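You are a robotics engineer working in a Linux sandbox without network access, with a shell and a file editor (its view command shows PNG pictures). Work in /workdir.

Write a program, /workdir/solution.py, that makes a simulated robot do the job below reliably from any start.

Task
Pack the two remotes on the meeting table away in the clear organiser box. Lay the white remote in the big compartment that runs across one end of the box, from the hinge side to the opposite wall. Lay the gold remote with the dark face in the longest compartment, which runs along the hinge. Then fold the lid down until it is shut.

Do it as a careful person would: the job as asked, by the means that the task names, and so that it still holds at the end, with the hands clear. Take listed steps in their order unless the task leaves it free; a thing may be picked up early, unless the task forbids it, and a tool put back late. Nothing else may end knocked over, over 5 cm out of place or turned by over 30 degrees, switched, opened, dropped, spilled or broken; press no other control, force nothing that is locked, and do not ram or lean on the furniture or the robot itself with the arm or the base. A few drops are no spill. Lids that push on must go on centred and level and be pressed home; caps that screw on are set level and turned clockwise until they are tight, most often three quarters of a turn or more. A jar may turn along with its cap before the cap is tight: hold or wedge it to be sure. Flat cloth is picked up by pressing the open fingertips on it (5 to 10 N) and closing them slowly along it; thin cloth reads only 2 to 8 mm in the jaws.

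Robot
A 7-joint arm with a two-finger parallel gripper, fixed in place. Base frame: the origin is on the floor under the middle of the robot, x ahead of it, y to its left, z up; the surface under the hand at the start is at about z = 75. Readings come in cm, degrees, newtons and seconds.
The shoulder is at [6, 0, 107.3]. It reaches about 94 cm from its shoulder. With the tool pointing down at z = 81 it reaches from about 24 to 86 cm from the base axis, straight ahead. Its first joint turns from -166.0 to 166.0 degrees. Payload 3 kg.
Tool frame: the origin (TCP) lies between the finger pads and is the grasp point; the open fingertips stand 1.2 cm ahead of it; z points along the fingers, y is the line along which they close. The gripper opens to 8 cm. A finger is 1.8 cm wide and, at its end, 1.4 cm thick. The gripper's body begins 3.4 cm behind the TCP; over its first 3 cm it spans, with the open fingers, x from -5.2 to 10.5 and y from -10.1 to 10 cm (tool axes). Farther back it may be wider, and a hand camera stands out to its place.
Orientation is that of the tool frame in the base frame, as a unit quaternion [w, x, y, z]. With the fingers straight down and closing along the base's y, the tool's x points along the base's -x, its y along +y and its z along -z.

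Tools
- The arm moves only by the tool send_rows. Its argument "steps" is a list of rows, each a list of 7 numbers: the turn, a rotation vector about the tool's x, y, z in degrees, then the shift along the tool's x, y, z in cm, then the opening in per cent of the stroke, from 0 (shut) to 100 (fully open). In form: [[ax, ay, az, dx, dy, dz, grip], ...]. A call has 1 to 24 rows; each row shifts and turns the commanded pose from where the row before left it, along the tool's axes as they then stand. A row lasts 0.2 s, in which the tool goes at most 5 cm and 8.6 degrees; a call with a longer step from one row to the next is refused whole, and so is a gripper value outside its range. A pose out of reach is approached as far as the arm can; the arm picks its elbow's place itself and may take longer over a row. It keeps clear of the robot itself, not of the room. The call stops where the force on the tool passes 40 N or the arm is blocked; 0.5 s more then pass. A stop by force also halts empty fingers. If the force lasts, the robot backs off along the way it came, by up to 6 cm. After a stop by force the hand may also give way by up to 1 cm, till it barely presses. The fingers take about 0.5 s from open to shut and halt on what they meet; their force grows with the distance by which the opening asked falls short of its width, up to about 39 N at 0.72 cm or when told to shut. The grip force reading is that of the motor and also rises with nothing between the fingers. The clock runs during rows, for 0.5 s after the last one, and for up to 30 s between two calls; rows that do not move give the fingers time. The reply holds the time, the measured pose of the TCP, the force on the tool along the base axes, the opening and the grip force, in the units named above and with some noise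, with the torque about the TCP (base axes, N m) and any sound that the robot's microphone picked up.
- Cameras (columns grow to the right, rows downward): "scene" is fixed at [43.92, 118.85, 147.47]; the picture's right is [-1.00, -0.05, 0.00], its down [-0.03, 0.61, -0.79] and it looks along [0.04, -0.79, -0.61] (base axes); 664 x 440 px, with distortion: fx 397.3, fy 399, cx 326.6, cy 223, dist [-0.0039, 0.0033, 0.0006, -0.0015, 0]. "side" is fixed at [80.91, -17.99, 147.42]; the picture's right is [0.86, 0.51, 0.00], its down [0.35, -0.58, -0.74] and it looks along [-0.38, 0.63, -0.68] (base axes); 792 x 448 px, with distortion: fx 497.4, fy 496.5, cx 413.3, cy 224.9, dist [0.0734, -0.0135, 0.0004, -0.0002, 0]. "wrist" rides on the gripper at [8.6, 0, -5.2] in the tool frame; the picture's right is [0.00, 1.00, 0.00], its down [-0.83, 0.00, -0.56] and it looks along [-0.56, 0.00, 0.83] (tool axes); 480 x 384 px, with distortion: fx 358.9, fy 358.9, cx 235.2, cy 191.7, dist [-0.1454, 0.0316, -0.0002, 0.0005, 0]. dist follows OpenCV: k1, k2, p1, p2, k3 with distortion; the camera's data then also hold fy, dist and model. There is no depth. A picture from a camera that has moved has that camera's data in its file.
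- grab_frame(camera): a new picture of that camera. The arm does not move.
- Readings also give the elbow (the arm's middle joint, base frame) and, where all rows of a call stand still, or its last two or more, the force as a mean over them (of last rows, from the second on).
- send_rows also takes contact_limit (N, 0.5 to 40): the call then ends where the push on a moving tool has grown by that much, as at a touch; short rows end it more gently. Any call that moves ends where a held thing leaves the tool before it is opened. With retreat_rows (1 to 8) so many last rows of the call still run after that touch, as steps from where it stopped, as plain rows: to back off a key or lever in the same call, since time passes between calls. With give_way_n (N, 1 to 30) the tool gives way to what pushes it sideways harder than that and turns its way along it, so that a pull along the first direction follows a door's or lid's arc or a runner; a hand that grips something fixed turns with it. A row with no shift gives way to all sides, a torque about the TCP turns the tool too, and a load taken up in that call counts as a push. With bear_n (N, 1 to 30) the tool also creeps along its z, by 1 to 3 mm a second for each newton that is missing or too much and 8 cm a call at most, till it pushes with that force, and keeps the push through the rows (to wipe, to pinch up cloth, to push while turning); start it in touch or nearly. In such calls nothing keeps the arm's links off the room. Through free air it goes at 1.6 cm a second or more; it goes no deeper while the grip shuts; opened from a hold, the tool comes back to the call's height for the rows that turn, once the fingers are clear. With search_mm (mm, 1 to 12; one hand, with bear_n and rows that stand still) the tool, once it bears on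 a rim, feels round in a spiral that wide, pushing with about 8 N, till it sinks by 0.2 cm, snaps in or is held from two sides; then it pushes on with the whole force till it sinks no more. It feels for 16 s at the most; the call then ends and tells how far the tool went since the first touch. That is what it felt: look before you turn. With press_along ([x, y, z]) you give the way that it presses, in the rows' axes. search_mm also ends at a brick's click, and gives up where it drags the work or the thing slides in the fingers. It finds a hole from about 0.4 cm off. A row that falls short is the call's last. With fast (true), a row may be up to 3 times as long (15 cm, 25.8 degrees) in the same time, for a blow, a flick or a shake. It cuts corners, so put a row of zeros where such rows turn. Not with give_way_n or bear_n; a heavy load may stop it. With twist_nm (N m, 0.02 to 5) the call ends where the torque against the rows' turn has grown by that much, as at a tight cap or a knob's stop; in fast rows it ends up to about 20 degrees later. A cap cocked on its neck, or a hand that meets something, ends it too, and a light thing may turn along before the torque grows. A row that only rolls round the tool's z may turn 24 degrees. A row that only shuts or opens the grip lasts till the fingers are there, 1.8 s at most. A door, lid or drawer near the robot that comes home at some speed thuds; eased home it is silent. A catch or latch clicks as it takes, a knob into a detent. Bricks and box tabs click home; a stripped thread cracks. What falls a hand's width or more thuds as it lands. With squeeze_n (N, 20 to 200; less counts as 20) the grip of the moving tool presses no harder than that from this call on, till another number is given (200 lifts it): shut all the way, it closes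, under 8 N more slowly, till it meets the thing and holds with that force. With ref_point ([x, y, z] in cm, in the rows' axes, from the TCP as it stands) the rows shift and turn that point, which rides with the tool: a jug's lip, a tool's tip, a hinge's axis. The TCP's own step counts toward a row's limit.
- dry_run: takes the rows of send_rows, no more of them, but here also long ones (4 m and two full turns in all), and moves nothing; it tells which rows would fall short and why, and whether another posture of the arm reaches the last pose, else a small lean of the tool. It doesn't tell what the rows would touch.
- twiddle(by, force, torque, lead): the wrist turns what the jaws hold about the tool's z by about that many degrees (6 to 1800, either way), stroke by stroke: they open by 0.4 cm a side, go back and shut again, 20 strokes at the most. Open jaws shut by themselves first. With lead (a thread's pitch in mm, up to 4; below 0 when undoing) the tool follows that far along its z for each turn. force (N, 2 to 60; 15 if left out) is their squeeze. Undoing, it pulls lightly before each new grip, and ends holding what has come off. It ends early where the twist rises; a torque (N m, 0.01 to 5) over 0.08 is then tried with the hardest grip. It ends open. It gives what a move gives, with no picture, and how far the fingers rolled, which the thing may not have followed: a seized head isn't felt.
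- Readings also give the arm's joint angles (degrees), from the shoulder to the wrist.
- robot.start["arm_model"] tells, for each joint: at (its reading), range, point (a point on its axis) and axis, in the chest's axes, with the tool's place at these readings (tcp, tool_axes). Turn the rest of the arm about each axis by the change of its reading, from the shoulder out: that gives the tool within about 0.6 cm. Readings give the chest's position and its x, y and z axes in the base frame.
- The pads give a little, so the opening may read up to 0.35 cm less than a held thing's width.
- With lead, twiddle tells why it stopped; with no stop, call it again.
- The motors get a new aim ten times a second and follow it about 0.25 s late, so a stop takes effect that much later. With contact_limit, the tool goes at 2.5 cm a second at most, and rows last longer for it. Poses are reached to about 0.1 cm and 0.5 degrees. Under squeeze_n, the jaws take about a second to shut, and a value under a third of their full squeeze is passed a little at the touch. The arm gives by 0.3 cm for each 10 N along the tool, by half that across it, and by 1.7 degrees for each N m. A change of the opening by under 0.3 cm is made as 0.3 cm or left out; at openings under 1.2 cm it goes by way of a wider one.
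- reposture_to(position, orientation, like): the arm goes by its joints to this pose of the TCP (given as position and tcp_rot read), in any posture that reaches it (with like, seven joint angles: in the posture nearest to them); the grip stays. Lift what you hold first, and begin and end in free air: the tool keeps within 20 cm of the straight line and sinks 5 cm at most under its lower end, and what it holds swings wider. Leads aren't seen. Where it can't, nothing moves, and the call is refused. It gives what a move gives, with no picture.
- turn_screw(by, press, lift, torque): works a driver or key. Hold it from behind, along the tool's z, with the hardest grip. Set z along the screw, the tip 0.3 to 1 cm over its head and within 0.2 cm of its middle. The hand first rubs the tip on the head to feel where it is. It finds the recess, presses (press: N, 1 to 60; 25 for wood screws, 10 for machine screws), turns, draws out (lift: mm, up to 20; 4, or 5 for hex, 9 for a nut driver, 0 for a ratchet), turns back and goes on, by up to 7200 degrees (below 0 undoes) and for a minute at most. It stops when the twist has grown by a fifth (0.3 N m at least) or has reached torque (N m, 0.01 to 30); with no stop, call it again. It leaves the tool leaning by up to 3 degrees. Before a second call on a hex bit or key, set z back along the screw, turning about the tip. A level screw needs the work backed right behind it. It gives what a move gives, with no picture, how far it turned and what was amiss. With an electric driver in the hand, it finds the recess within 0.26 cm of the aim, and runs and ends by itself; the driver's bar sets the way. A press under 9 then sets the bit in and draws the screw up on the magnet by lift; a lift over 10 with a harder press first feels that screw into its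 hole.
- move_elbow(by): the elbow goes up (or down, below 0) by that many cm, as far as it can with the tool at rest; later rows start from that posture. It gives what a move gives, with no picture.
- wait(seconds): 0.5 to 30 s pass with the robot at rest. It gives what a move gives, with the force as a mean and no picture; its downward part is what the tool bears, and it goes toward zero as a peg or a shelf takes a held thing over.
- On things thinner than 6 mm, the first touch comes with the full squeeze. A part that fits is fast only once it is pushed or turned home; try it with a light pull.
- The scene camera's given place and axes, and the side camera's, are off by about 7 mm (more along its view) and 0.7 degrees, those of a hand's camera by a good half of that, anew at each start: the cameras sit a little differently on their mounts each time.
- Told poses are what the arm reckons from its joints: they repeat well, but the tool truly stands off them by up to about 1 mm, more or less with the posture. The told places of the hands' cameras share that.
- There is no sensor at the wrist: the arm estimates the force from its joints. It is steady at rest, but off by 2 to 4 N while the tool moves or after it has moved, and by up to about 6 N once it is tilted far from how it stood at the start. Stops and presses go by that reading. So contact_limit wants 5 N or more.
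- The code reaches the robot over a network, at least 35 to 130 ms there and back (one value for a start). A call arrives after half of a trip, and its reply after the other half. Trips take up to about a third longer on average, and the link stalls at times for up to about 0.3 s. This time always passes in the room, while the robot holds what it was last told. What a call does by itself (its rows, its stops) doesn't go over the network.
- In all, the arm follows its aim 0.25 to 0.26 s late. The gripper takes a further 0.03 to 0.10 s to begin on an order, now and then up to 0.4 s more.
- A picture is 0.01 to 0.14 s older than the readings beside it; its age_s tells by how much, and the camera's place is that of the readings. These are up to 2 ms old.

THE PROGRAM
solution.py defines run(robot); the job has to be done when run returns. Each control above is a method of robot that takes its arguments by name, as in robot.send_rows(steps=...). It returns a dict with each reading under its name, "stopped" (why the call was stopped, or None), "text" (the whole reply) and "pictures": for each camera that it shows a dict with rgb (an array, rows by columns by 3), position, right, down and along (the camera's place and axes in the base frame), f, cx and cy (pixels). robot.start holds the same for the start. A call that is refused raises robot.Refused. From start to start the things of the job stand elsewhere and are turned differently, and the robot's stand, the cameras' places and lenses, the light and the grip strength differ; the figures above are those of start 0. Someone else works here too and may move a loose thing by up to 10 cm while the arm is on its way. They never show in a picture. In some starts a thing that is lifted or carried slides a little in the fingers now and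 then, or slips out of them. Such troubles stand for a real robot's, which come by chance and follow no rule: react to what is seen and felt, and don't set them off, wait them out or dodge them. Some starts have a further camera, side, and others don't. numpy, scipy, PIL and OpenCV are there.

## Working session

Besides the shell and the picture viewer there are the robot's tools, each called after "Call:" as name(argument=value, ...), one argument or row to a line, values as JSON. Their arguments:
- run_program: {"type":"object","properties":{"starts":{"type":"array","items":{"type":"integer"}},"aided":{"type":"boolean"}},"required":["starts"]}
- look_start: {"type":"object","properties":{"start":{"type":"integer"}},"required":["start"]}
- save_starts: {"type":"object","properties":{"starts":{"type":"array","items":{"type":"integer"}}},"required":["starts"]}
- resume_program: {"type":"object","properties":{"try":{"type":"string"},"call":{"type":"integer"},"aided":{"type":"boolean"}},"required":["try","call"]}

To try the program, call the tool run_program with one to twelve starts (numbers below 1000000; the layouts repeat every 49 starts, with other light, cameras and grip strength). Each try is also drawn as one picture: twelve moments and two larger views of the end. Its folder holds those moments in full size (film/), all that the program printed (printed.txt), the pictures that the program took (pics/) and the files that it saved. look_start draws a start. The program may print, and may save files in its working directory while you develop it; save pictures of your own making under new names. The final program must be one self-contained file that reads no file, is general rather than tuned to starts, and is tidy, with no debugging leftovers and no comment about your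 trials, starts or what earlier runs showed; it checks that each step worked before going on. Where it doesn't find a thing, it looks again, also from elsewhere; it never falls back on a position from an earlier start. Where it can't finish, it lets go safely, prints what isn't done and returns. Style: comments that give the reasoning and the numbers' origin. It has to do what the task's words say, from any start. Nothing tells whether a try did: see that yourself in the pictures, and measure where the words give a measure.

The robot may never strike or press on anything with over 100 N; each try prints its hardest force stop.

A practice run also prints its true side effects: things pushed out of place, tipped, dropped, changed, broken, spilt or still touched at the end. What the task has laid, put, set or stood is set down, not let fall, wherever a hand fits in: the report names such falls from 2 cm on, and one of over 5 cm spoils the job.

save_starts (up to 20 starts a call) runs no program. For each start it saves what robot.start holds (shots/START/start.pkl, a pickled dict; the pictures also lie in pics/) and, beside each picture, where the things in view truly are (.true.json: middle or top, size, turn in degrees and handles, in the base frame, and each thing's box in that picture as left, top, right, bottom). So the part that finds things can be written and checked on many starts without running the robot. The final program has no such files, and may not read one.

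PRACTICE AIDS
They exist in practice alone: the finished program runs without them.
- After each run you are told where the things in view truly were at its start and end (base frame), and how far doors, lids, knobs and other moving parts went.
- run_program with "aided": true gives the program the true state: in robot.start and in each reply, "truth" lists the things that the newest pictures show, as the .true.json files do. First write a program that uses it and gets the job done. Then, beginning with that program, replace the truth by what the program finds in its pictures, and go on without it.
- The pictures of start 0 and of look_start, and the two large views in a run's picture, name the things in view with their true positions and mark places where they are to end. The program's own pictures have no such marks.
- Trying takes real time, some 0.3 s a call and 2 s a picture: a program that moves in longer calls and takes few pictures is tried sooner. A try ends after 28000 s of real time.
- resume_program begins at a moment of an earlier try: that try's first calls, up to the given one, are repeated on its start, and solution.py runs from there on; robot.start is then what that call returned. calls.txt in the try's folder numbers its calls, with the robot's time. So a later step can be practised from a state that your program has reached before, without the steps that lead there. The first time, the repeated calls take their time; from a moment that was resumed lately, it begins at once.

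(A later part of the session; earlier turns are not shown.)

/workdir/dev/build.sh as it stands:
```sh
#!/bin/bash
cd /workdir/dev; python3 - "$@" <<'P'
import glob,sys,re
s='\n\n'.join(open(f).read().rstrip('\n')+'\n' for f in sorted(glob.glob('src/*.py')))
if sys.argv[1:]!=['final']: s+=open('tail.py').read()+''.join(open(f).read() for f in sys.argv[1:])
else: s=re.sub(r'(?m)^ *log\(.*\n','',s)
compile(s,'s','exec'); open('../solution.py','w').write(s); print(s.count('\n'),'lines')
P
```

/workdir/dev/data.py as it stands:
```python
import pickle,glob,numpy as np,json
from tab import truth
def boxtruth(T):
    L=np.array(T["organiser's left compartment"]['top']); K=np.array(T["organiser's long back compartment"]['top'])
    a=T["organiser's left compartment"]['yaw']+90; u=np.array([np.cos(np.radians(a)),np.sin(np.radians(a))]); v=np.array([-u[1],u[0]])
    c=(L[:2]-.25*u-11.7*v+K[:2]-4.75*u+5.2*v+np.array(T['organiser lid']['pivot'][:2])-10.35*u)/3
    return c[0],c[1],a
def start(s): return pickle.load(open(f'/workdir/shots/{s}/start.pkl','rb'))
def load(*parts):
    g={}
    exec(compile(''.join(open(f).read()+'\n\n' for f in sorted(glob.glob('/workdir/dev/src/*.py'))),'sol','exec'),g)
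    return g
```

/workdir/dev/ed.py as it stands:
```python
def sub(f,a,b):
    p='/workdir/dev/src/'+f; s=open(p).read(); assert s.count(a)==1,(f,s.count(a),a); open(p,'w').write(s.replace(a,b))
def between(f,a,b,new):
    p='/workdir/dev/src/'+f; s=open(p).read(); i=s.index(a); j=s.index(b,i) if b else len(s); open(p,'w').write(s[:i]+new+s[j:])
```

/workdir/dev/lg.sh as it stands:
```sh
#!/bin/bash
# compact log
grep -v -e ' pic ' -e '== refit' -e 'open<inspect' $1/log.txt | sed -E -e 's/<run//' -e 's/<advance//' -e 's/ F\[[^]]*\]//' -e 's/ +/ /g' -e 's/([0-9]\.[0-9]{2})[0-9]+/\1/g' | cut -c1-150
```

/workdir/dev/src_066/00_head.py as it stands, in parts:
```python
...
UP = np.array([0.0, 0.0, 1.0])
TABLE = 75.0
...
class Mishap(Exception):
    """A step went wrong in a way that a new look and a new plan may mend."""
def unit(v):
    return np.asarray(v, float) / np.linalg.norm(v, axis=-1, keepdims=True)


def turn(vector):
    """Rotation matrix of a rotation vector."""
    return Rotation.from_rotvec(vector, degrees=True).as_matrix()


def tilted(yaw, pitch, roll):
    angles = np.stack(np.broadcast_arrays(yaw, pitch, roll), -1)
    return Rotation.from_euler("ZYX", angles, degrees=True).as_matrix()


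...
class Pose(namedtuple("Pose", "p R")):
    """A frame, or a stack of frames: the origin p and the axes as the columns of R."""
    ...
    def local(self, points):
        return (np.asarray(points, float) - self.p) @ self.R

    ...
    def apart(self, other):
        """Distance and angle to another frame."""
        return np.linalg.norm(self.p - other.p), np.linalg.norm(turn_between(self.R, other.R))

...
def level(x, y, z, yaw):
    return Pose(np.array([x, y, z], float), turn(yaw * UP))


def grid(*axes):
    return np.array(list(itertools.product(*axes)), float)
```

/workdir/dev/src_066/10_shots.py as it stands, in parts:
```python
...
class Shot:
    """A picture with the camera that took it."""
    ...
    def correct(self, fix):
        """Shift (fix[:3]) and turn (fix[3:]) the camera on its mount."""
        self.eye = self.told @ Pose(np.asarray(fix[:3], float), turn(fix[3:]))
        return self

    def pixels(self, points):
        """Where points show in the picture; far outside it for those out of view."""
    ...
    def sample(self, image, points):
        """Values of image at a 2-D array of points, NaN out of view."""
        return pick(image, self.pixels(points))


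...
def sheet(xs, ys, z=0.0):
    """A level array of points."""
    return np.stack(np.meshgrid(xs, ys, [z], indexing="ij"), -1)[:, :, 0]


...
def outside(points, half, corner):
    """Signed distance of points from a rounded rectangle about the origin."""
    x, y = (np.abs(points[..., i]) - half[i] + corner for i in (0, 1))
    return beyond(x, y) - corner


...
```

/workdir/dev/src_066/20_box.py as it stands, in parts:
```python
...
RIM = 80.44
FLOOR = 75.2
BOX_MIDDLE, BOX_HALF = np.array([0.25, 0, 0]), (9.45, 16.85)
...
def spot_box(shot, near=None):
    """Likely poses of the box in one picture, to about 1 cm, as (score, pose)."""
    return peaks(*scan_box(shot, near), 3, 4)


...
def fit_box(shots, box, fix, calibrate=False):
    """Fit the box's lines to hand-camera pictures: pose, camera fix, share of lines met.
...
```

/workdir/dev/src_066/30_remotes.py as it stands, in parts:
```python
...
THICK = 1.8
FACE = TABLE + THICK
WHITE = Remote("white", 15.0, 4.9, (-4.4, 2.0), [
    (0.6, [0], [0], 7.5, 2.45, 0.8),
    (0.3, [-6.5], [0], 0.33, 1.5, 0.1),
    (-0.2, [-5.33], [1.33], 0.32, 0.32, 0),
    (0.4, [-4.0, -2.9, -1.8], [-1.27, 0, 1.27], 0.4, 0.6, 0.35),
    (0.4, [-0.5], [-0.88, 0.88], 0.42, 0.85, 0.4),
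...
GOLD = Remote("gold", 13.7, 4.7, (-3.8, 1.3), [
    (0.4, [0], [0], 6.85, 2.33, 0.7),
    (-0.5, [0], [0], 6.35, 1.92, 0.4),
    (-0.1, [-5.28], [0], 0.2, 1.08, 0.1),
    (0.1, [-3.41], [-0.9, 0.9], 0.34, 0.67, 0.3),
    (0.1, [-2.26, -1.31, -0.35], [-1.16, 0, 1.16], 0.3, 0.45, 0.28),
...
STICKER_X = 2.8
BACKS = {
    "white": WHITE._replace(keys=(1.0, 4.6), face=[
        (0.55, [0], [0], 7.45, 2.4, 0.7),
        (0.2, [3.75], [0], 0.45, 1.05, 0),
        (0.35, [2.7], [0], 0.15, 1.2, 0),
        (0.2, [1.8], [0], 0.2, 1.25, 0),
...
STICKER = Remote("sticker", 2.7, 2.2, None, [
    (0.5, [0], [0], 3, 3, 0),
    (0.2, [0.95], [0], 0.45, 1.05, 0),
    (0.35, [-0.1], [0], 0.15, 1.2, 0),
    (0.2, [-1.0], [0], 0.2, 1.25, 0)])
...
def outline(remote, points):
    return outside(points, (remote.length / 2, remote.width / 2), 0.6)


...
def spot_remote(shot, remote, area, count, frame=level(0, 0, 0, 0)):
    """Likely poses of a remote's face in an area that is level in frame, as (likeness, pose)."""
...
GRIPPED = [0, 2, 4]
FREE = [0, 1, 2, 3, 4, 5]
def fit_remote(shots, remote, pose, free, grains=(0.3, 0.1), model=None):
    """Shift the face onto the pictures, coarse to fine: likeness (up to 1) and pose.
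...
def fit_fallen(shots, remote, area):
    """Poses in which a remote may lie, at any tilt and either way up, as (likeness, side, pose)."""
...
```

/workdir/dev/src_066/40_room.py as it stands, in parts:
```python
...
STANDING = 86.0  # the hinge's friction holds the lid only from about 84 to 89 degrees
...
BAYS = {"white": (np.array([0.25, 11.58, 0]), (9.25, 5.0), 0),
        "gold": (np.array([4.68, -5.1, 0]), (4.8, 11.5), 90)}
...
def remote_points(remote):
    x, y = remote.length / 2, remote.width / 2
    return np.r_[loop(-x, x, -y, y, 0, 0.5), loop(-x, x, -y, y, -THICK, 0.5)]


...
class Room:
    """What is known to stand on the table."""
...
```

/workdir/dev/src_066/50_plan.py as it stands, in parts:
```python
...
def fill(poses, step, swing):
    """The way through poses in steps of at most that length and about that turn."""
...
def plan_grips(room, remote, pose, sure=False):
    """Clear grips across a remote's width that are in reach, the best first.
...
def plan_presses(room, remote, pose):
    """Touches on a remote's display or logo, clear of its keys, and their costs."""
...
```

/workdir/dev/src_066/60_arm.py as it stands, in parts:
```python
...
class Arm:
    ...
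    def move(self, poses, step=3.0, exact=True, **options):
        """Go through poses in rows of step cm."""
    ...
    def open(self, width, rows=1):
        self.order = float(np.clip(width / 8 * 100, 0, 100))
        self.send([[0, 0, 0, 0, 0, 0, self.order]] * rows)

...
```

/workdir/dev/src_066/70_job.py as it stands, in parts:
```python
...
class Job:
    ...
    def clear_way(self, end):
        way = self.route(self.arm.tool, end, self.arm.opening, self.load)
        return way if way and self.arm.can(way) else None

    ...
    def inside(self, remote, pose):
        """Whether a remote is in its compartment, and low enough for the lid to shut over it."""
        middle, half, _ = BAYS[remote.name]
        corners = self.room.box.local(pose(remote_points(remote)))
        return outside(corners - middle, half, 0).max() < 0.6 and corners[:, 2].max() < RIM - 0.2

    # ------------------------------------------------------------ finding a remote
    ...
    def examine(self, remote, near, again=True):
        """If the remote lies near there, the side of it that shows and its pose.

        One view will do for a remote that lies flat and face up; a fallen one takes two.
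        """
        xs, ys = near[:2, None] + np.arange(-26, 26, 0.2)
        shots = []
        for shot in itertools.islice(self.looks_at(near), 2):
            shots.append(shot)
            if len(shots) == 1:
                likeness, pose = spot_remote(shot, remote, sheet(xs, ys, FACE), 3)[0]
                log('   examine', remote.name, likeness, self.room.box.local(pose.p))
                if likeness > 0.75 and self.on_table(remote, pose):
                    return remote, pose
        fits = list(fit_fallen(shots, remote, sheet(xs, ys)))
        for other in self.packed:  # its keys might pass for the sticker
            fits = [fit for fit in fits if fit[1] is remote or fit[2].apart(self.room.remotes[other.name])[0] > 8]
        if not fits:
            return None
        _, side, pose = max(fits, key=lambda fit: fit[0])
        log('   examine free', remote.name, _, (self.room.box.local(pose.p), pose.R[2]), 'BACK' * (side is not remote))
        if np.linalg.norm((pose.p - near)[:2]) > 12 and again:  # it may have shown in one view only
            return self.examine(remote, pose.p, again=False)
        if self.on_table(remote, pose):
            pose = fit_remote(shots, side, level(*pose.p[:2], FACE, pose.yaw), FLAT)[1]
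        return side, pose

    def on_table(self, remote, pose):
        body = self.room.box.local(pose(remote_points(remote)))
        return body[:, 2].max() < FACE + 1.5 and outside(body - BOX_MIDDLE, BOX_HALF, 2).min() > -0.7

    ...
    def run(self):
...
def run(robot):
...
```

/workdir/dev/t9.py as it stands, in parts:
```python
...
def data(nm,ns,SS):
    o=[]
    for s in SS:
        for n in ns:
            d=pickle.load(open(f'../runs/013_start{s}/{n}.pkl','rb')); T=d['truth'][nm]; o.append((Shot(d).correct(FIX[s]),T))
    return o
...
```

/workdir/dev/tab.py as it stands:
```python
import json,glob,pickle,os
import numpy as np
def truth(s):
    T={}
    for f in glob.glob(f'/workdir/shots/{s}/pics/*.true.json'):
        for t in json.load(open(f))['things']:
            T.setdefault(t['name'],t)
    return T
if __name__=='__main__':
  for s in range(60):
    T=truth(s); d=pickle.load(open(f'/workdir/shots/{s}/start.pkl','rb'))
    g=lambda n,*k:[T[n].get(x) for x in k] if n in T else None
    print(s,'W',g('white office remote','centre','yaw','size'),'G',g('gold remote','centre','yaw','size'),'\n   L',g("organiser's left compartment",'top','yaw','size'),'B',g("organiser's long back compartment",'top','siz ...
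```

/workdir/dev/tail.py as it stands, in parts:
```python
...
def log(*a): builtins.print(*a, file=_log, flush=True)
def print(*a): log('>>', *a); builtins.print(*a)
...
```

View /workdir/dev/m1.png

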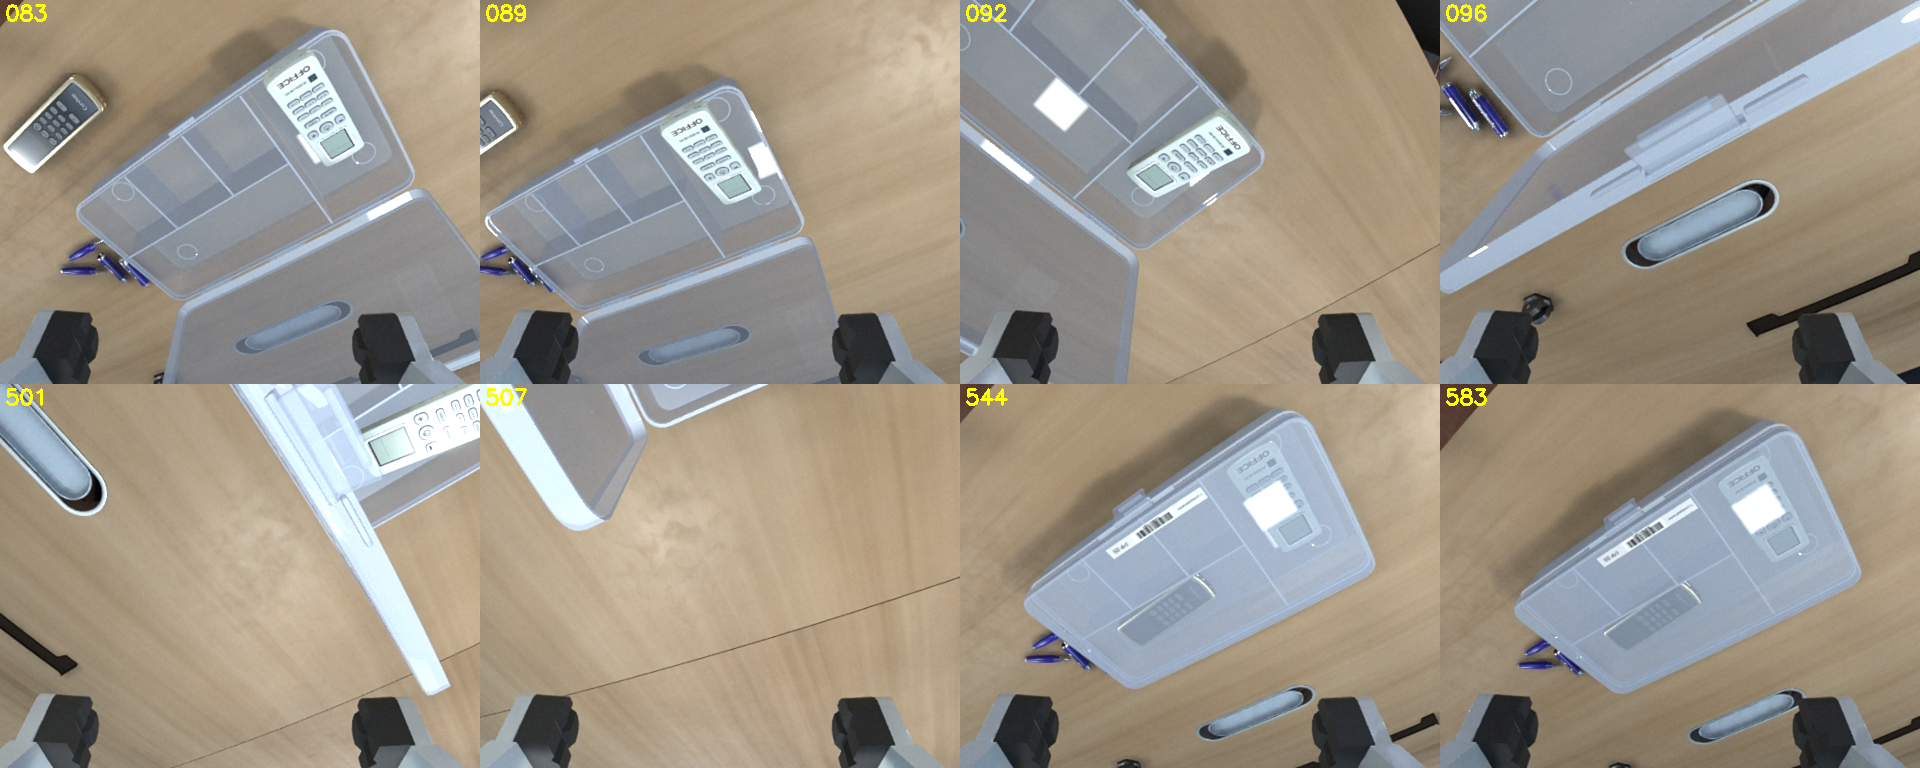

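```bash
cd /workdir/dev; export OMP_NUM_THREADS=1 OPENBLAS_NUM_THREADS=1; cat > t67.py <<'P'
import data,json,numpy as np,cv2,sys,time
g=data.load(); g['log']=lambda *a:None; globals().update(g)
np.set_printoptions(precision=2,suppress=True,linewidth=200)
def rd(f):
    d=json.load(open(f+'.json')); d['rgb']=cv2.imread(f+'.png')[...,::-1].copy(); return Shot(d)
R='../runs/066_start238/pics/'; box=level(44.0,53.5,0,90)
box,fix,met=fit_box([rd(R+f+'_wrist') for f in ('006','008','012')],box,np.zeros(6),True); print(box.p,box.yaw,fix,met)
shots=[rd(R+f+'_wrist').correct(fix) for f in ('089','092')]
box,_,met=fit_box([rd(R+'083_wrist').correct(fix)],box,fix); print(box.p,box.yaw,met)
xs,ys=box(BAYS['white'][0])[:2,None]+np.arange(-26,26,0.2); area=sheet(xs,ys)
remote=WHITE
def show(p): return box.local(p.p),(box.R.T@p.R[:,0]),(box.R.T@p.R[:,2])
if __name__=='__main__':
  for shot,z in itertools.product(shots,(FACE,FACE+3,RIM+THICK+0.5)):
    for l0,guess in spot_remote(shot,remote,area+z*UP,1):
        l,p=fit_remote(shots,remote,guess,FREE,(0.5,0.3,0.15)); print(z,round(l0,2),box.local(guess.p),round(guess.yaw-box.yaw),'->',round(l,2),*show(p))
  print([(round(l,2),s is remote,*show(p)) for l,s,p in fit_fallen(shots,remote,area)])
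P
python3 t67.py
```

```text
[43.96 53.51  0.  ] 89.99368477820721 [ 0.37 -0.34 -0.15  0.33 -0.01 -0.26] 0.9253472222222222
[44.01 53.5   0.  ] 89.96233204571614 0.875
76.8 0.29 [-0.83 14.76 76.8 ] 1 -> 0.23 [-0.12 14.82 76.14] [0.98 0.05 0.2 ] [-0.17 -0.32  0.93]
76.8 0.27 [-0.99 14.63 76.8 ] -180 -> 0.23 [-0.6  14.66 76.71] [-0.97 -0.03 -0.23] [-0.22 -0.14  0.96]
79.8 0.34 [-2.  14.9 79.8] -181 -> 0.28 [-1.93 15.1  79.8 ] [-1.   -0.01 -0.03] [-0.02 -0.34  0.94]
79.8 0.27 [-1.74 14.95 79.8 ] 0 -> 0.27 [-1.34 15.28 79.39] [ 1.    0.01 -0.01] [ 0.01 -0.48  0.88]
82.74 0.27 [-2.95 15.19 82.74] -181 -> 0.22 [-2.83 15.07 81.88] [-0.99  0.05  0.1 ] [ 0.1  -0.04  0.99]
82.74 0.25 [-2.63 15.2  82.74] 0 -> 0.26 [-1.82 15.19 81.05] [ 1.    0.   -0.01] [0.01 0.37 0.93]
76.8 0.41 [-6.55  4.03 76.8 ] -91 -> 0.36 [-6.88  3.61 77.48] [ 0.04 -0.97 -0.23] [ 0.32 -0.21  0.92]
76.8 0.4 [-6.58  4.49 76.8 ] 89 -> 0.31 [-7.13  4.21 78.08] [-0.04  0.98  0.21] [ 0.37 -0.18  0.91]
79.8 0.45 [-3.79 11.94 79.8 ] -10 -> 0.52 [-2.87 11.67 79.97] [ 0.96  0.   -0.29] [ 0.29 -0.03  0.96]
79.8 0.44 [-4.17 12.   79.8 ] -190 -> 0.3 [-4.83 11.37 81.48] [-0.99  0.1   0.13] [0.13 0.02 0.99]
82.74 0.44 [-7.7   2.39 82.74] 90 -> 0.37 [-7.69  2.83 82.1 ] [ 0.02  1.   -0.07] [-0.    0.07  1.  ]
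82.74 0.4 [-7.66  2.05 82.74] -90 -> 0.39 [-7.39  1.94 81.09] [ 0.06 -0.95 -0.29] [-0.31 -0.3   0.9 ]
[]
```

```bash
cd /workdir/dev; export OMP_NUM_THREADS=1 OPENBLAS_NUM_THREADS=1; cat > t68.py <<'P'
from t67 import *
res=[]
for u,z,pitch,yaw in itertools.product((-2,-3),(79,80),(18,24),(0,-8)):
    guess=box@Pose(np.array([u,11.6,z]),tilted(yaw,pitch,0))
    l,p=fit_remote(shots,remote,guess,FREE,(0.5,0.3,0.15)); res.append((l,p))
res.sort(key=lambda r:-r[0])
for l,p in res[:5]: print(round(l,2),*show(p))
p=res[0][1]; c=box.local(p(grid([-7.5,7.5],[-2.45,2.45],[0,-1.8]))); print(c)
for s in shots+[rd(R+'083_wrist').correct(fix)]: print(fit_remote([s],remote,p,FREE,(0.15,))[0], s.eye.p)
room=Room(box,STANDING); room.remotes['white']=p
G=plan_grips(room,remote,p); print(len(G),[(x.along,round(x.bite,2),x.lean,x.blind,x.opening) for x in G[:6]])
t,c=plan_presses(room,remote,p); print(len(c), p.local(t.p[np.argsort(c)[:3]]))
pickle=__import__('pickle'); pickle.dump((p.p,p.R),open('p238.pkl','wb'))
P
python3 t68.py
```

```text
[43.96 53.51  0.  ] 89.99368477820721 [ 0.37 -0.34 -0.15  0.33 -0.01 -0.26] 0.9253472222222222
[44.01 53.5   0.  ] 89.96233204571614 0.875
0.91 [-2.11 11.66 79.72] [ 0.93  0.   -0.37] [ 0.37 -0.01  0.93]
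0.91 [-2.11 11.66 79.71] [ 0.93  0.   -0.37] [ 0.37 -0.01  0.93]
0.91 [-2.11 11.66 79.71] [ 0.93  0.01 -0.37] [ 0.37 -0.01  0.93]
0.91 [-2.11 11.66 79.71] [ 0.93  0.01 -0.37] [ 0.37 -0.01  0.93]
0.91 [-2.11 11.66 79.71] [ 0.93  0.01 -0.37] [ 0.37 -0.01  0.93]
[[-9.08  9.18 82.47]
 [-9.74  9.2  80.8 ]
 [-9.08 14.08 82.53]
 [-9.75 14.1  80.86]
 [ 4.85  9.25 76.9 ]
 [ 4.18  9.27 75.23]
 [ 4.85 14.15 76.96]
 [ 4.18 14.17 75.29]]
0.9426902 [ 24.16  35.11 112.15]
0.89452934 [ 44.78  38.15 112.05]
0.85368985 [ 31.41  35.6  112.02]
385 [(np.float64(-0.75), np.float64(1.6), np.float64(-0.0), np.True_, 6.0), (np.float64(-0.75), np.float64(1.6), np.float64(10.0), np.True_, 6.0), (np.float64(0.0), np.float64(1.6), np.float64(-0.0), np.False_, 5.5), (np.float64(-0.75), np.float64(1.6), np.float64(20.0), np.True_, 6.0), (np.float64(-1.0), np.float64(1.35), np.float64(10.0), np.True_, 6.9), (np.float64(0.0), np.float64(1.35), np.float64(-0.0), np.False_, 6.0)]
424 [[-6.2  0.   1.2]
 [-6.2  0.   1.2]
 [-6.2  0.   1.2]]
```

```bash
cd /workdir/dev; export OMP_NUM_THREADS=1 OPENBLAS_NUM_THREADS=1; cat > t69.py <<'P'
from t67 import *
import cProfile,pstats
for pair in sys.argv[1:]:
    sh=[rd(R+f+'_wrist').correct(fix) for f in pair.split(',')]
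    t=sh[0].eye.p+sh[0].eye.R[:,2]*0; near=box([0,11,0])
    xs,ys=near[:2,None]+np.arange(-26,26,0.2); t=time.time()
    print(pair,sh[0].eye.p,[(round(float(l),2),s is remote,*show(p)) for l,s,p in fit_fallen(sh,remote,sheet(xs,ys))],round(time.time()-t),flush=True)
P
(python3 t69.py 247,250 240,243 159,163 > a.txt &  python3 t69.py 498,501 504,507 111,116 > b.txt; wait); cat a.txt b.txt | grep -v '^\[4'; python3 - <<'P'
from t67 import *
import cProfile,pstats
cProfile.run('spot_remote(shots[0],remote,area+FACE*UP,1)','pr'); pstats.Stats('pr').sort_stats('cumtime').print_stats(9)
P
```

```text
247,250 [ 11.64  46.18 112.01] [(0.64, True, array([-1.62, 10.42, 77.52]), array([ 0.96,  0.06, -0.29]), array([0.28, 0.12, 0.95]))] 26
240,243 [ 27.66  57.94 111.95] [(0.62, True, array([ 9.29, 29.38, 75.27]), array([-0.01,  0.98, -0.18]), array([-0.47,  0.16,  0.87])), (0.6, True, array([ 9.44, 28.65, 76.24]), array([-0.01,  1.  , -0.05]), array([0.5 , 0.05, 0.87]))] 26
159,163 [ 47.55  63.02 111.99] [] 26
498,501 [ 27.56  57.73 111.98] [(0.63, True, array([ 9.39, 29.72, 74.78]), array([-0.  ,  1.  , -0.08]), array([0.45, 0.07, 0.89])), (0.62, True, array([ 9.27, 29.09, 75.49]), array([ 0.01, -0.98,  0.22]), array([-0.47,  0.19,  0.86])), (0.62, True, array([ 9.26, 28.6 , 79.02]), array([-0.  ,  0.99, -0.14]), array([-0.6 ,  0.11,  0.79]))] 27
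504,507 [ 12.31  45.92 112.16] [(0.7, True, array([-1.69, 10.69, 77.75]), array([ 0.95,  0.05, -0.3 ]), array([0.29, 0.11, 0.95]))] 27
111,116 [ 13.93  -3.64 112.22] [] 12
[43.96 53.51  0.  ] 89.99368477820721 [ 0.37 -0.34 -0.15  0.33 -0.01 -0.26] 0.9253472222222222
[44.01 53.5   0.  ] 89.96233204571614 0.875
Sat Dec 26 10:16:15 2026    pr

         48240 function calls (48221 primitive calls) in 1.102 seconds

   Ordered by: cumulative time
   List reduced from 267 to 9 due to restriction <9>

   ncalls  tottime  percall  cumtime  percall filename:lineno(function)
        1    0.000    0.000    1.102    1.102 {built-in method builtins.exec}
        1    0.001    0.001    1.102    1.102 <string>:1(<module>)
        1    0.000    0.000    1.102    1.102 sol:396(spot_remote)
        1    0.020    0.020    0.865    0.865 sol:176(scan)
       72    0.008    0.000    0.527    0.007 {built-in method builtins.sum}
      216    0.001    0.000    0.519    0.002 sol:187(<genexpr>)
      144    0.517    0.004    0.517    0.004 {filter2D}
       72    0.004    0.000    0.282    0.004 sol:400(stencil)
       74    0.114    0.002    0.242    0.003 sol:381(draw)

sol:406: RuntimeWarning: All-NaN slice encountered
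```

```bash
cd /workdir/dev; export OMP_NUM_THREADS=1 OPENBLAS_NUM_THREADS=1; python3 - <<'P'
from ed import *
between('30_remotes.py','def fit_fallen(','class Wood:','''def spot_aslant(shot, remote, area, count, plane):
    """Likely poses of a remote's face that is parallel to plane, with its middle as high as plane's origin."""
    for likeness, seen in spot_remote(shot, remote, area, count, plane):
        ray = seen.p - shot.eye.p
        yield likeness, Pose(shot.eye.p + ray * (plane.p[2] - shot.eye.p[2]) / ray[2], seen.R)


def fit_fallen(shots, remote, near, propped):
    """Poses in which a remote may lie near a place, either way up, as (likeness, side, pose).
    With propped, also those with one end on the box's rim, which tilts it by 20 to 40 degrees."""
    area = sheet(*[np.arange(-26, 26, 0.2)] * 2)
    planes = [level(*near[:2], z, 0) for z in (FACE, FACE + 3, RIM + THICK + 0.5)]
    planes += [Pose(np.array([*near[:2], RIM]), tilted(yaw, 27, 0)) for yaw in range(0, 360, 45) if propped]
    for side in (remote, BACKS[remote.name]):
        guesses = [guess for shot in shots for plane in planes for guess in spot_aslant(shot, side, area, 1, plane)]
        for _, guess in sorted(guesses, key=lambda guess: -guess[0])[:12]:
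            likeness, pose = fit_remote(shots, side, guess, FREE, (0.5, 0.3, 0.15))
            if pose(remote_points(remote))[:, 2].min() < TABLE - 1.5:
                continue
            # Other things reach 0.5 as a face.  Any long edge reaches 0.6 as a back, but 0.2 as its sticker.
            if side is remote and likeness > 0.6:
                yield likeness, side, pose
            elif side is not remote and likeness > 0.55:
                if fit_remote(shots, STICKER, pose @ level(STICKER_X, 0, 0, 0), [0, 1], [0.15])[0] > 0.4:
                    yield likeness, side, pose


def fit_standing(shots, remote, bay):
    """Poses in which a remote may stand on a long edge along the x of the frame bay, as fit_fallen
    gives them.  Upright, its back mirrors the table, so that only the sticker can be relied on."""
    area = sheet(np.arange(-13, 13, 0.1), np.arange(-8, 8, 0.1))
    looks = (remote, remote, 0), (BACKS[remote.name], STICKER, STICKER_X)
    for shot, across, (side, look, x) in itertools.product(shots, (-3, 0, 3), looks):
        wall = bay @ level(0, across, FLOOR + remote.width / 2, 0)
        wall = wall @ Pose(np.zeros(3), turn([-90 * np.sign(wall.local(shot.eye.p)[1]), 0, 0]))
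        for _, seen in itertools.islice(spot_aslant(shot, look, area, 2, wall), 2):
            end = turn(180 * UP * (seen.R[:, 0] @ wall.R[:, 0] < 0))
            likeness, pose = fit_remote([shot], look, Pose(seen.p, wall.R @ end), GRIPPED, (0.15, 0.1))
            log('     standing', look.name, across, likeness, bay.local(pose.p), pose.yaw - bay.yaw)
            if likeness > 0.6 and unit(pose.local(shot.eye.p))[2] > 0.2:  # more edge-on, any spot looks like it
                yield likeness, side, pose @ level(-x, 0, 0, 0)


''')
P
cat > syn.py <<'P'
import data,json,numpy as np,cv2,sys,time,pickle,glob,warnings
warnings.simplefilter('ignore')
g=data.load(); g['log']=lambda *a:None; globals().update(g)
np.set_printoptions(precision=2,suppress=True,linewidth=200)
def rd(f):
    d=json.load(open(f+'.json')); d['rgb']=cv2.imread(f+'.png')[...,::-1].copy(); return d
def calib(run):
    R=f'../runs/{run}/pics/'; ds=[rd(f[:-4]) for f in sorted(glob.glob(R+'*_wrist.png'))[1:4]]; sh=[Shot(d) for d in ds]
    c=sh[0].eye.p+sh[0].eye.R[:,2]*(80-sh[0].eye.p[2])/sh[0].eye.R[2,2]
    b=spot_box(sh[0])[0][1]; b,_,_=fit_box(sh[:1],b,np.zeros(6),True)
    return (ds,)+fit_box(sh,b,np.zeros(6),True)
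def texture(d,fix,remote,z):
    s=Shot(d).correct(fix); c=s.eye.p+s.eye.R[:,2]*(z-s.eye.p[2])/s.eye.R[2,2]
    xs,ys=c[:2,None]+np.arange(-26,26,0.2); l,p=spot_remote(s,remote,sheet(xs,ys,z),3)[0]
    pts=sheet(np.arange(-remote.length/2,remote.length/2,0.03),np.arange(-remote.width/2,remote.width/2,0.03))
    t=s.sample(s.picture['rgb'].astype(np.float32),p(pts)); return l,np.isfinite(t).mean(),pts,t
def paint(d,fix,remote,tex,pose):
    d=dict(d); d['rgb']=im=d['rgb'].copy(); s=Shot(d).correct(fix); pts,t=tex
    hull=cv2.convexHull((s.pixels(pose(remote_points(remote)*[0.99,0.97,1]))*16).astype(np.int32))
    cv2.fillConvexPoly(im,hull,[float(x) for x in np.nanmedian(t[:,[6,-7]],axis=(0,1))*0.7],cv2.LINE_AA,4)
    ok=np.isfinite(t[...,0])&(outline(remote,pts)<0); px=np.round(s.pixels(pose(pts))[ok]).astype(int); t=t[ok]
    k=(px>=0).all(1)&(px[:,0]<480)&(px[:,1]<384); px,t=px[k],t[k]
    acc=np.zeros((384,480,3)); n=np.zeros((384,480)); np.add.at(acc,(px[:,1],px[:,0]),t); np.add.at(n,(px[:,1],px[:,0]),1)
    im[n>0]=(acc[n>0]/n[n>0,None]).astype(np.uint8); return Shot(d).correct(fix),k.mean()
if __name__=='__main__':
    C={r:calib(r) for r in ('061_start222','066_start238','066_start241','066_start243','066_start245')}
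    print({r:round(c[3],2) for r,c in C.items()})
    fix=C['061_start222'][2]; R='../runs/061_start222/pics/'; T={}
    for key,look,fs in (('gold',GOLD,('145','138')),('white',WHITE,('023','031')),('goldback',BACKS['gold'],('093','099','102','110'))):
        c=[(texture(rd(R+f+'_wrist'),fix,look,FACE),f) for f in fs]; print(key,[(f,round(float(x[0]),2),round(x[1],2)) for x,f in c])
        T[key]=max(c,key=lambda x:x[0][0]*x[0][1]**3)[0][2:]
    pickle.dump(({r:(c[0],tuple(c[1]),c[2]) for r,c in C.items()},T),open('syn.pkl','wb'))
P
python3 syn.py
cat > t70.py <<'P'
from syn import *
C,T=pickle.load(open('syn.pkl','rb')); ims=[]
for seed in range(int(sys.argv[1]),int(sys.argv[2])):
    r=np.random.default_rng(seed); key=('white','gold','goldback')[seed%3]; remote=WHITE if key=='white' else GOLD
    ds,box,fix=list(C.values())[seed%5]; box=Pose(*box)
    while 1:
        slope,roll=(r.uniform(15,42),r.uniform(-15,15)) if seed%4 else (r.uniform(0,20),r.uniform(25,45)*r.choice([-1,1]))
        pose=box@Pose(np.array([r.uniform(-9,5),r.uniform(-15,17),r.uniform(79,81.5)]),tilted(r.uniform(0,360),slope*r.choice([-1,1]),roll))
        if pose(remote_points(remote))[:,2].min()<75: continue
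        P=[paint(d,fix,remote,T[key],pose) for d in (ds[0],ds[1+seed%2])]
        if min(p[1] for p in P)>0.9: break
    shots=[p[0] for p in P]; near=pose.p+r.normal(0,4,3); out=[]; t=time.time()
    for propped in eval(sys.argv[3]):
        F=sorted(fit_fallen(shots,remote,near,propped),key=lambda f:-f[0])
        out.append('-' if not F else f"{F[0][0]:.2f} {'OK' if F[0][2].apart(pose)[0]<0.5 and F[0][2].apart(pose)[1]<8 else 'WRONG '+str(np.round(F[0][2].apart(pose),1))+str(F[0][1] is remote)}")
    print(seed,key,round(slope),round(roll),'view',[round(float(unit(pose.local(s.eye.p))[2]),2) for s in shots],out,round(time.time()-t),flush=True)
    ims.append(shots[0].picture['rgb'][...,::-1])
cv2.imwrite(f'm{1+(sys.argv[1]!="0")}.png',np.hstack(ims[:3]))
P
(timeout 520 python3 t70.py 0 6 '(0,1)' > a.txt & timeout 520 python3 t70.py 6 12 '(0,1)' > b.txt; wait); cat a.txt b.txt
```

```text
{'061_start222': np.float64(0.97), '066_start238': np.float64(0.93), '066_start241': np.float64(0.98), '066_start243': np.float64(0.92), '066_start245': np.float64(0.98)}
gold [('145', 0.89, np.float64(0.84)), ('138', 0.89, np.float64(1.0))]
white [('023', 0.92, np.float64(1.0)), ('031', 0.91, np.float64(0.8))]
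goldback [('093', 0.5, np.float64(1.0)), ('099', 0.71, np.float64(1.0)), ('102', 0.55, np.float64(1.0)), ('110', 0.71, np.float64(0.91))]
0 white 13 -30 view [0.73, 0.69] ['0.93 OK', '0.93 OK'] 86
1 gold 26 1 view [0.96, 0.5] ['0.89 OK', '0.93 OK'] 85
2 goldback 22 -6 view [0.75, 0.4] ['0.85 OK', '0.85 OK'] 81
3 white 19 7 view [0.69, 0.81] ['0.94 OK', '0.94 OK'] 84
4 gold 19 35 view [0.97, 0.7] ['0.88 WRONG [20.9 51.2]True', '0.88 WRONG [20.9 51.2]True'] 86
5 goldback 16 -14 view [0.76, 0.89] ['0.86 WRONG [0.1 8.5]False', '0.86 WRONG [0.1 8.5]False'] 80
6 white 30 -5 view [0.7, 0.9] ['-', '0.92 OK'] 83
7 gold 27 0 view [0.29, 0.31] ['0.56 WRONG [  9.9 114.4]False', '0.65 WRONG [  0.1 179.7]True'] 80
8 goldback 7 -45 view [0.78, 0.54] ['0.59 WRONG [3.8 8.5]False', '0.84 OK'] 81
9 white 23 8 view [0.67, 0.79] ['0.93 OK', '0.93 OK'] 85
10 gold 35 10 view [0.79, 0.36] ['0.92 WRONG [25.8 40. ]True', '0.92 WRONG [25.8 40. ]True'] 79
11 goldback 18 0 view [0.49, 0.73] ['0.74 WRONG [16.9 63.9]True', '0.74 WRONG [16.9 63.9]True'] 85
```

```bash
cd /workdir/dev; export OMP_NUM_THREADS=1 OPENBLAS_NUM_THREADS=1; python3 - <<'P'
from ed import *
between('30_remotes.py','def fit_fallen(','            # Other things reach','''def fit_fallen(shots, remote, planes):
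    """Poses in which a remote may lie about like one of planes, either way up, as (likeness, side, pose)."""
    area = sheet(*[np.arange(-26, 26, 0.2)] * 2)
    for side in (remote, BACKS[remote.name]):
        guesses = [guess for shot in shots for plane in planes for guess in spot_aslant(shot, side, area, 1, plane)]
        for _, guess in sorted(guesses, key=lambda guess: -guess[0])[:12]:
            likeness, pose = fit_remote(shots, side, guess, FREE, (0.5, 0.3, 0.15))
''')
sub('70_job.py','''        fits = list(fit_fallen(shots, remote, sheet(xs, ys)))
        for other in self.packed:  # its keys might pass for the sticker
            fits = [fit for fit in fits if fit[1] is remote or fit[2].apart(self.room.remotes[other.name])[0] > 8]
''','''        fits = self.fallen(shots, remote, [level(*near[:2], z, 0) for z in (FACE, FACE + 3, RIM + THICK + 0.5)])
        by_box = outside(self.room.box.local(near) - BOX_MIDDLE, BOX_HALF, 2) < 8
        if by_box and all(fit[0] < 0.8 for fit in fits):  # one end on the rim tilts it by 20 to 40 degrees
            slopes = [level(*near[:2], RIM, yaw) @ Pose(np.zeros(3), turn([0, 27, 0])) for yaw in range(0, 360, 45)]
            fits += self.fallen(shots, remote, slopes)
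''')
sub('70_job.py','''    def on_table(self, remote, pose):''','''    def fallen(self, shots, remote, planes):
        """The fits of a fallen remote, less backs on a packed one, whose keys may pass for the sticker."""
        others = [self.room.remotes[other.name] for other in self.packed]
        return [(likeness, side, pose) for likeness, side, pose in fit_fallen(shots, remote, planes)
                if side is remote or all(pose.apart(other)[0] > 8 for other in others)]

    def on_table(self, remote, pose):''')
sub('70_job.py','''        """Whether a remote is in its compartment, and low enough for the lid to shut over it."""
''','''        """Whether a remote rests on its compartment's floor, low enough for the lid to shut over it."""
''')
sub('70_job.py','''        return outside(corners - middle, half, 0).max() < 0.6 and corners[:, 2].max() < RIM - 0.2
''','''        return (outside(corners - middle, half, 0).max() < 0.6
                and corners[:, 2].min() > FLOOR - 1 and corners[:, 2].max() < RIM - 0.2)
''')
P
cat > x53.py <<'P'

_find = Job.find
def find(self, remote):
    if remote is WHITE and not hasattr(self, 'hinted'):
        self.hinted = 1; self.room.remotes['white'] = self.room.box @ level(0, 11, 84, 0)
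    return _find(self, remote)
Job.find = find
P
./build.sh x51.py x53.py; sed -n 64,74p ../runs/066_start238/calls.txt
```

```text
1859 lines
64 118.1 s send_rows
65 118.6 s send_rows
66 119.4 s send_rows
67 119.7 s dry_run
68 121.9 s send_rows
69 123.0 s send_rows
70 123.1 s grab_frame
71 126.9 s grab_frame
72 126.9 s grab_frame
73 142.2 s dry_run
74 143.5 s send_rows
```

Call:
resume_program(
  try="066_start238",
  call=69,
  aided=true,
)

```text
start 238: the program ran to its end; ended at 369 s after 132 calls; force stops 0; side effects: gold remote was let fall 2 cm into its place; picture: runs/067_start238/film.png
truly, at the start (base frame, cm): white office remote middle [8.7, 71.4, 75.9], turned 68.0 degrees; organiser's left compartment top [32.3, 53.7, 75.2], turned 0.0 degrees; gold remote middle [57.2, 36.0, 75.9], turned -89.0 degrees; organiser's long back compartment top [49.2, 58.2, 75.2], turned 0.0 degrees; organiser lid middle [44.0, 64.1, 90.4], turned to 86.0 degrees (shut 0.0, open 191.0); organiser latch middle [44.0, 62.0, 101.0], turned to 26.0 degrees (shut 0.0, open 80.0); plus key middle [53.9, 35.1, 76.9], slid to -0.0 (shut 0.0, open 0.1); minus key middle [53.8, 36.9, 76.9], slid to -0.0 (shut 0.0, open 0.1); power key middle [58.0, 34.9, 76.9], slid to -0.0 (shut 0.0, open 0.1); fan key middle [58.0, 36.0, 76.9], slid to -0.0 (shut 0.0, open 0.1); mode key middle [58.0, 37.2, 76.9], slid to -0.0 (shut 0.0, open 0.1); organiser box middle [44.0, 53.4, 77.7], turned 0.0 degrees
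truly, at the end (base frame, cm): white office remote middle [33.6, 53.8, 76.1], turned -10.0 degrees; organiser's left compartment top [32.3, 53.7, 75.2], turned 0.0 degrees; gold remote middle [51.9, 57.6, 76.1], turned -84.0 degrees; organiser's long back compartment top [49.2, 58.1, 75.2], turned 0.0 degrees; organiser lid middle [44.0, 53.7, 81.3], turned to -0.0 degrees (shut 0.0, open 191.0); organiser latch middle [44.1, 43.0, 80.0], turned to 26.0 degrees (shut 0.0, open 80.0); lock key middle [34.1, 49.7, 77.1], slid to -0.0 (shut 0.0, open 0.1); clean key middle [32.9, 49.9, 77.1], slid to -0.0 (shut 0.0, open 0.1); light key middle [34.3, 50.8, 77.1], slid to -0.0 (shut 0.0, open 0.1); quiet key middle [33.1, 51.0, 77.1], slid to -0.0 (shut 0.0, open 0.1); timer key middle [31.6, 50.1, 77.1], slid to -0.0 (shut 0.0, open 0.1); turbo key middle [34.5, 51.8, 77.1], slid to -0.0 (shut 0.0, open 0.1); eco key middle [31.8, 51.2, 77.1], slid to -0.0 (shut 0.0, open 0.1); sleep key middle [33.3, 52.0, 77.1], slid to -0.0 (shut 0.0, open 0.1); swing key middle [32.0, 52.3, 77.1], slid to -0.0 (shut 0.0, open 0.1); fan key middle [34.4, 53.2, 77.1], slid to -0.0 (shut 0.0, open 0.1)
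truly, parts that move: organiser lid turns from 0 (shut) to 191 (open) degrees: 86 at the start, -0 to 86.1 on the way, -0 at the end; organiser latch turns from 0 (shut) to 80 (open) degrees: 26 at the start, 26 to 26 on the way, 26 at the end; plus key slides from 0 (shut) to 1 (open) mm: -0 at the start, -0 to -0 on the way, -0 at the end; minus key slides from 0 (shut) to 1 (open) mm: -0 at the start, -0 to -0 on the way, -0 at the end; power key slides from 0 (shut) to 1 (open) mm: -0 at the start, -0 to -0 on the way, -0 at the end; fan key slides from 0 (shut) to 1 (open) mm: -0 at the start, -0 to -0 on the way, -0 at the end; mode key slides from 0 (shut) to 1 (open) mm: -0 at the start, -0 to -0 on the way, -0 at the end; lock key slides from 0 (shut) to 1 (open) mm: -0 at the start, -0 to -0 on the way, -0 at the end
```

```bash
cd /workdir/dev; cat ../runs/067_start238/printed.txt; ./lg.sh ../runs/067_start238 | sed -E 's/ q\[[^]]*\]//; s/ box \[[^]]*\] [0-9]+//' | sed -n '/examine white/,/in place white 0.[789]/p' | grep -v -e boxcheck -e '^ met' -e '^ label' -e 'lid seen' | cut -c1-130 | head -70
```

```text
 examine white 0.43 [-6.63 1.17 76.8 ]
#27 t170.8 looks_at<examine<find<find n14 p[38.99, 48.11, 107.01] w7.97 
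 examine free white 0.87 (array([-2.16, 11.67, 79.8 ]), array([-0.38, 0.01, 0.93])) 
 stage False 20.0 -1.0 [ 3.41 27.23 76.64] [ 0.17 0.3 -0.94] 21.58
#31 t206.6 open<approach<take<stage n1 p[38.99, 48.1, 106.99] w6.87 
#33 t209.4 go<approach<take<stage n10 p[32.45, 49.33, 89.7] w6.87 
 close look 0.85 0.09 0.05
#35 t211.1 take<stage n5 p[32.47, 45.3, 85.1] w6.87 
#36 t213.1 feel<take<stage n7 p[32.47, 45.22, 82.07] w6.87 
#37 t214.5 open<take<stage n1 p[32.44, 45.22, 82.06] w4.91 
 grip -1.0 1.59 6.9 [-6.14 -0. 1.99] blind
#39 t216.1 back_off<take<stage n5 p[32.39, 45.2, 88.62] w4.91 
 lid 86.0 | [-2.6 11.7 85.4] 0 22 | [-17.4 -13.2 75.9] -89 0
#41 t220.6 go<set_down<stage n16 p[16.91, 57.1, 80.57] w4.91 
 lid 86.0 | [ 9.3 23.8 79.6] -30 2 | [-17.4 -13.2 75.9] -89 0
#42 t222.8 feel<set_down<stage n8 p[16.85, 56.92, 76.75] w4.91 
 lid 86.0 | [ 9. 23.9 75.9] -31 0 | [-17.4 -13.2 75.9] -89 0
#43 t223.9 open<let_go<set_down<stage n3 p[16.84, 56.91, 76.74] w6.1 
#44 t225.5 back_off<let_go<set_down<stage n5 p[16.76, 56.94, 83.1] w6.1 
#46 t227.9 go<inspect n9 p[36.95, 42.66, 106.97] w6.1 
 in place white 0.91 [ 8.96 23.61 77. ]
 examine white 0.94 [ 9.18 23.88 76.8 ]
 laying height 1.69
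#56 t254.4 open<approach<take<pack n1 p[18.67, 54.79, 107.02] w6.9 
#58 t260.2 go<approach<take<pack n22 p[18.82, 59.57, 97.98] w6.9 
#59 t262.5 go<approach<take<pack n8 p[18.87, 60.53, 85.62] w6.9 
 close look 0.90 0.29 0.11
#61 t264.2 take<pack n5 p[16.88, 57.01, 79.46] w6.9 
#62 t266.2 feel<take<pack n7 p[16.92, 57.09, 76.33] w6.9 
#63 t267.7 open<take<pack n1 p[16.93, 57.09, 76.34] w4.89 
 grip -1.0 1.6 6.9 [ 6.28 -0. -0.5 ] 
#65 t269.3 back_off<take<pack n5 p[16.97, 57.04, 82.91] w4.9 
 lid 86.0 | [ 9. 23.8 82.5] -31 0 | [-17.4 -13.2 75.9] -89 0
 in hand 0.99 [ 0. -0. 0.] [ 0. -0.04 -0. ]
#70 t273.3 go<pack n10 p[32.15, 47.62, 89.04] w4.9 
 lid 86.0 | [ 0.2 10.8 87.3] -10 12 | [-17.4 -13.2 75.9] -89 0
#71 t274.4 go<pack n3 p[32.2, 47.56, 86.16] w4.9 
 lid 86.0 | [ 0.1 10.8 84.4] -10 12 | [-17.4 -13.2 75.9] -89 0
 in hand 0.98 [ 0.01 -0. 0.01] [-0. 0. 0.]
#73 t277.9 feel<pack n14 p[32.16, 48.13, 79.6] w4.9 
 lid 86.0 | [ 0.7 10.8 77.8] -10 12 | [-17.4 -13.2 75.9] -89 0
#74 t279.3 open<let_go<pack n3 p[32.15, 48.14, 79.61] w5.4 
 lid 86.1 | [ 0.3 10.5 76.1] -10 0 | [-17.4 -13.2 75.9] -89 0
#75 t280.8 back_off<let_go<pack n5 p[32.15, 47.62, 86.16] w5.4 
#77 t283.1 reposture<untwist<inspect n8 p[32.05, 47.74, 114.98] w5.4 
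#78 t287.2 reposture_to reposture<reposture<untwist<inspect n0 p[27.64, 39.5, 114.99] w5.4 
#80 t289.4 go<inspect n8 p[36.99, 42.75, 107.05] w5.4 
 in place white 0.90 [ 0.54 10.4 77. ]
```

```bash
cd /workdir/dev; cat > x54.py <<'P'

_go = Job.go
_dropped = set(); SALT = 1
def go(self, end):
    if self.load and traceback.extract_stack()[-2].name == 'pack' and self.load[0].name not in _dropped:
        remote, held = self.load; _dropped.add(remote.name)
        rng = np.random.default_rng(int(abs(self.arm.robot.start['position'][1]) * 100) + len(_dropped) + 1000 * SALT)
        way = self.clear_way(end); pts = fill([self.arm.tool] + way, 2, 6)
        cand = [i for i, t in enumerate(pts) if outside(self.room.box.local((t @ held).p) - BOX_MIDDLE, BOX_HALF, 2) < 1]
        i = rng.choice(cand[:-1] or cand)
        self.arm.move(pts[:i + 1], 3.0)
        log('DROP', remote.name, self.room.box.local((self.arm.tool @ held).p))
        try: self.arm.open(remote.width + 0.4, rows=3)
        except Mishap: pass
        raise Mishap('test drop')
    _go(self, end)
Job.go = go
P
./build.sh x54.py
cat > dl.sh <<'P'
#!/bin/bash
for r in "$@"; do echo "== $r"; ./lg.sh $r | grep -E '^(DROP|>>| examine free| stage| slide| topple| lid seen (0|191))' | sed -E 's/array//g; s/stopped in row [0-9]+: //; s/; the commanded.*//' | grep -v 'test drop' | cut -c1-100 | uniq -c | sed -E 's/^ +1 //' | head -${N:-14}; done
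P
chmod +x dl.sh
```

```text
1855 lines
```

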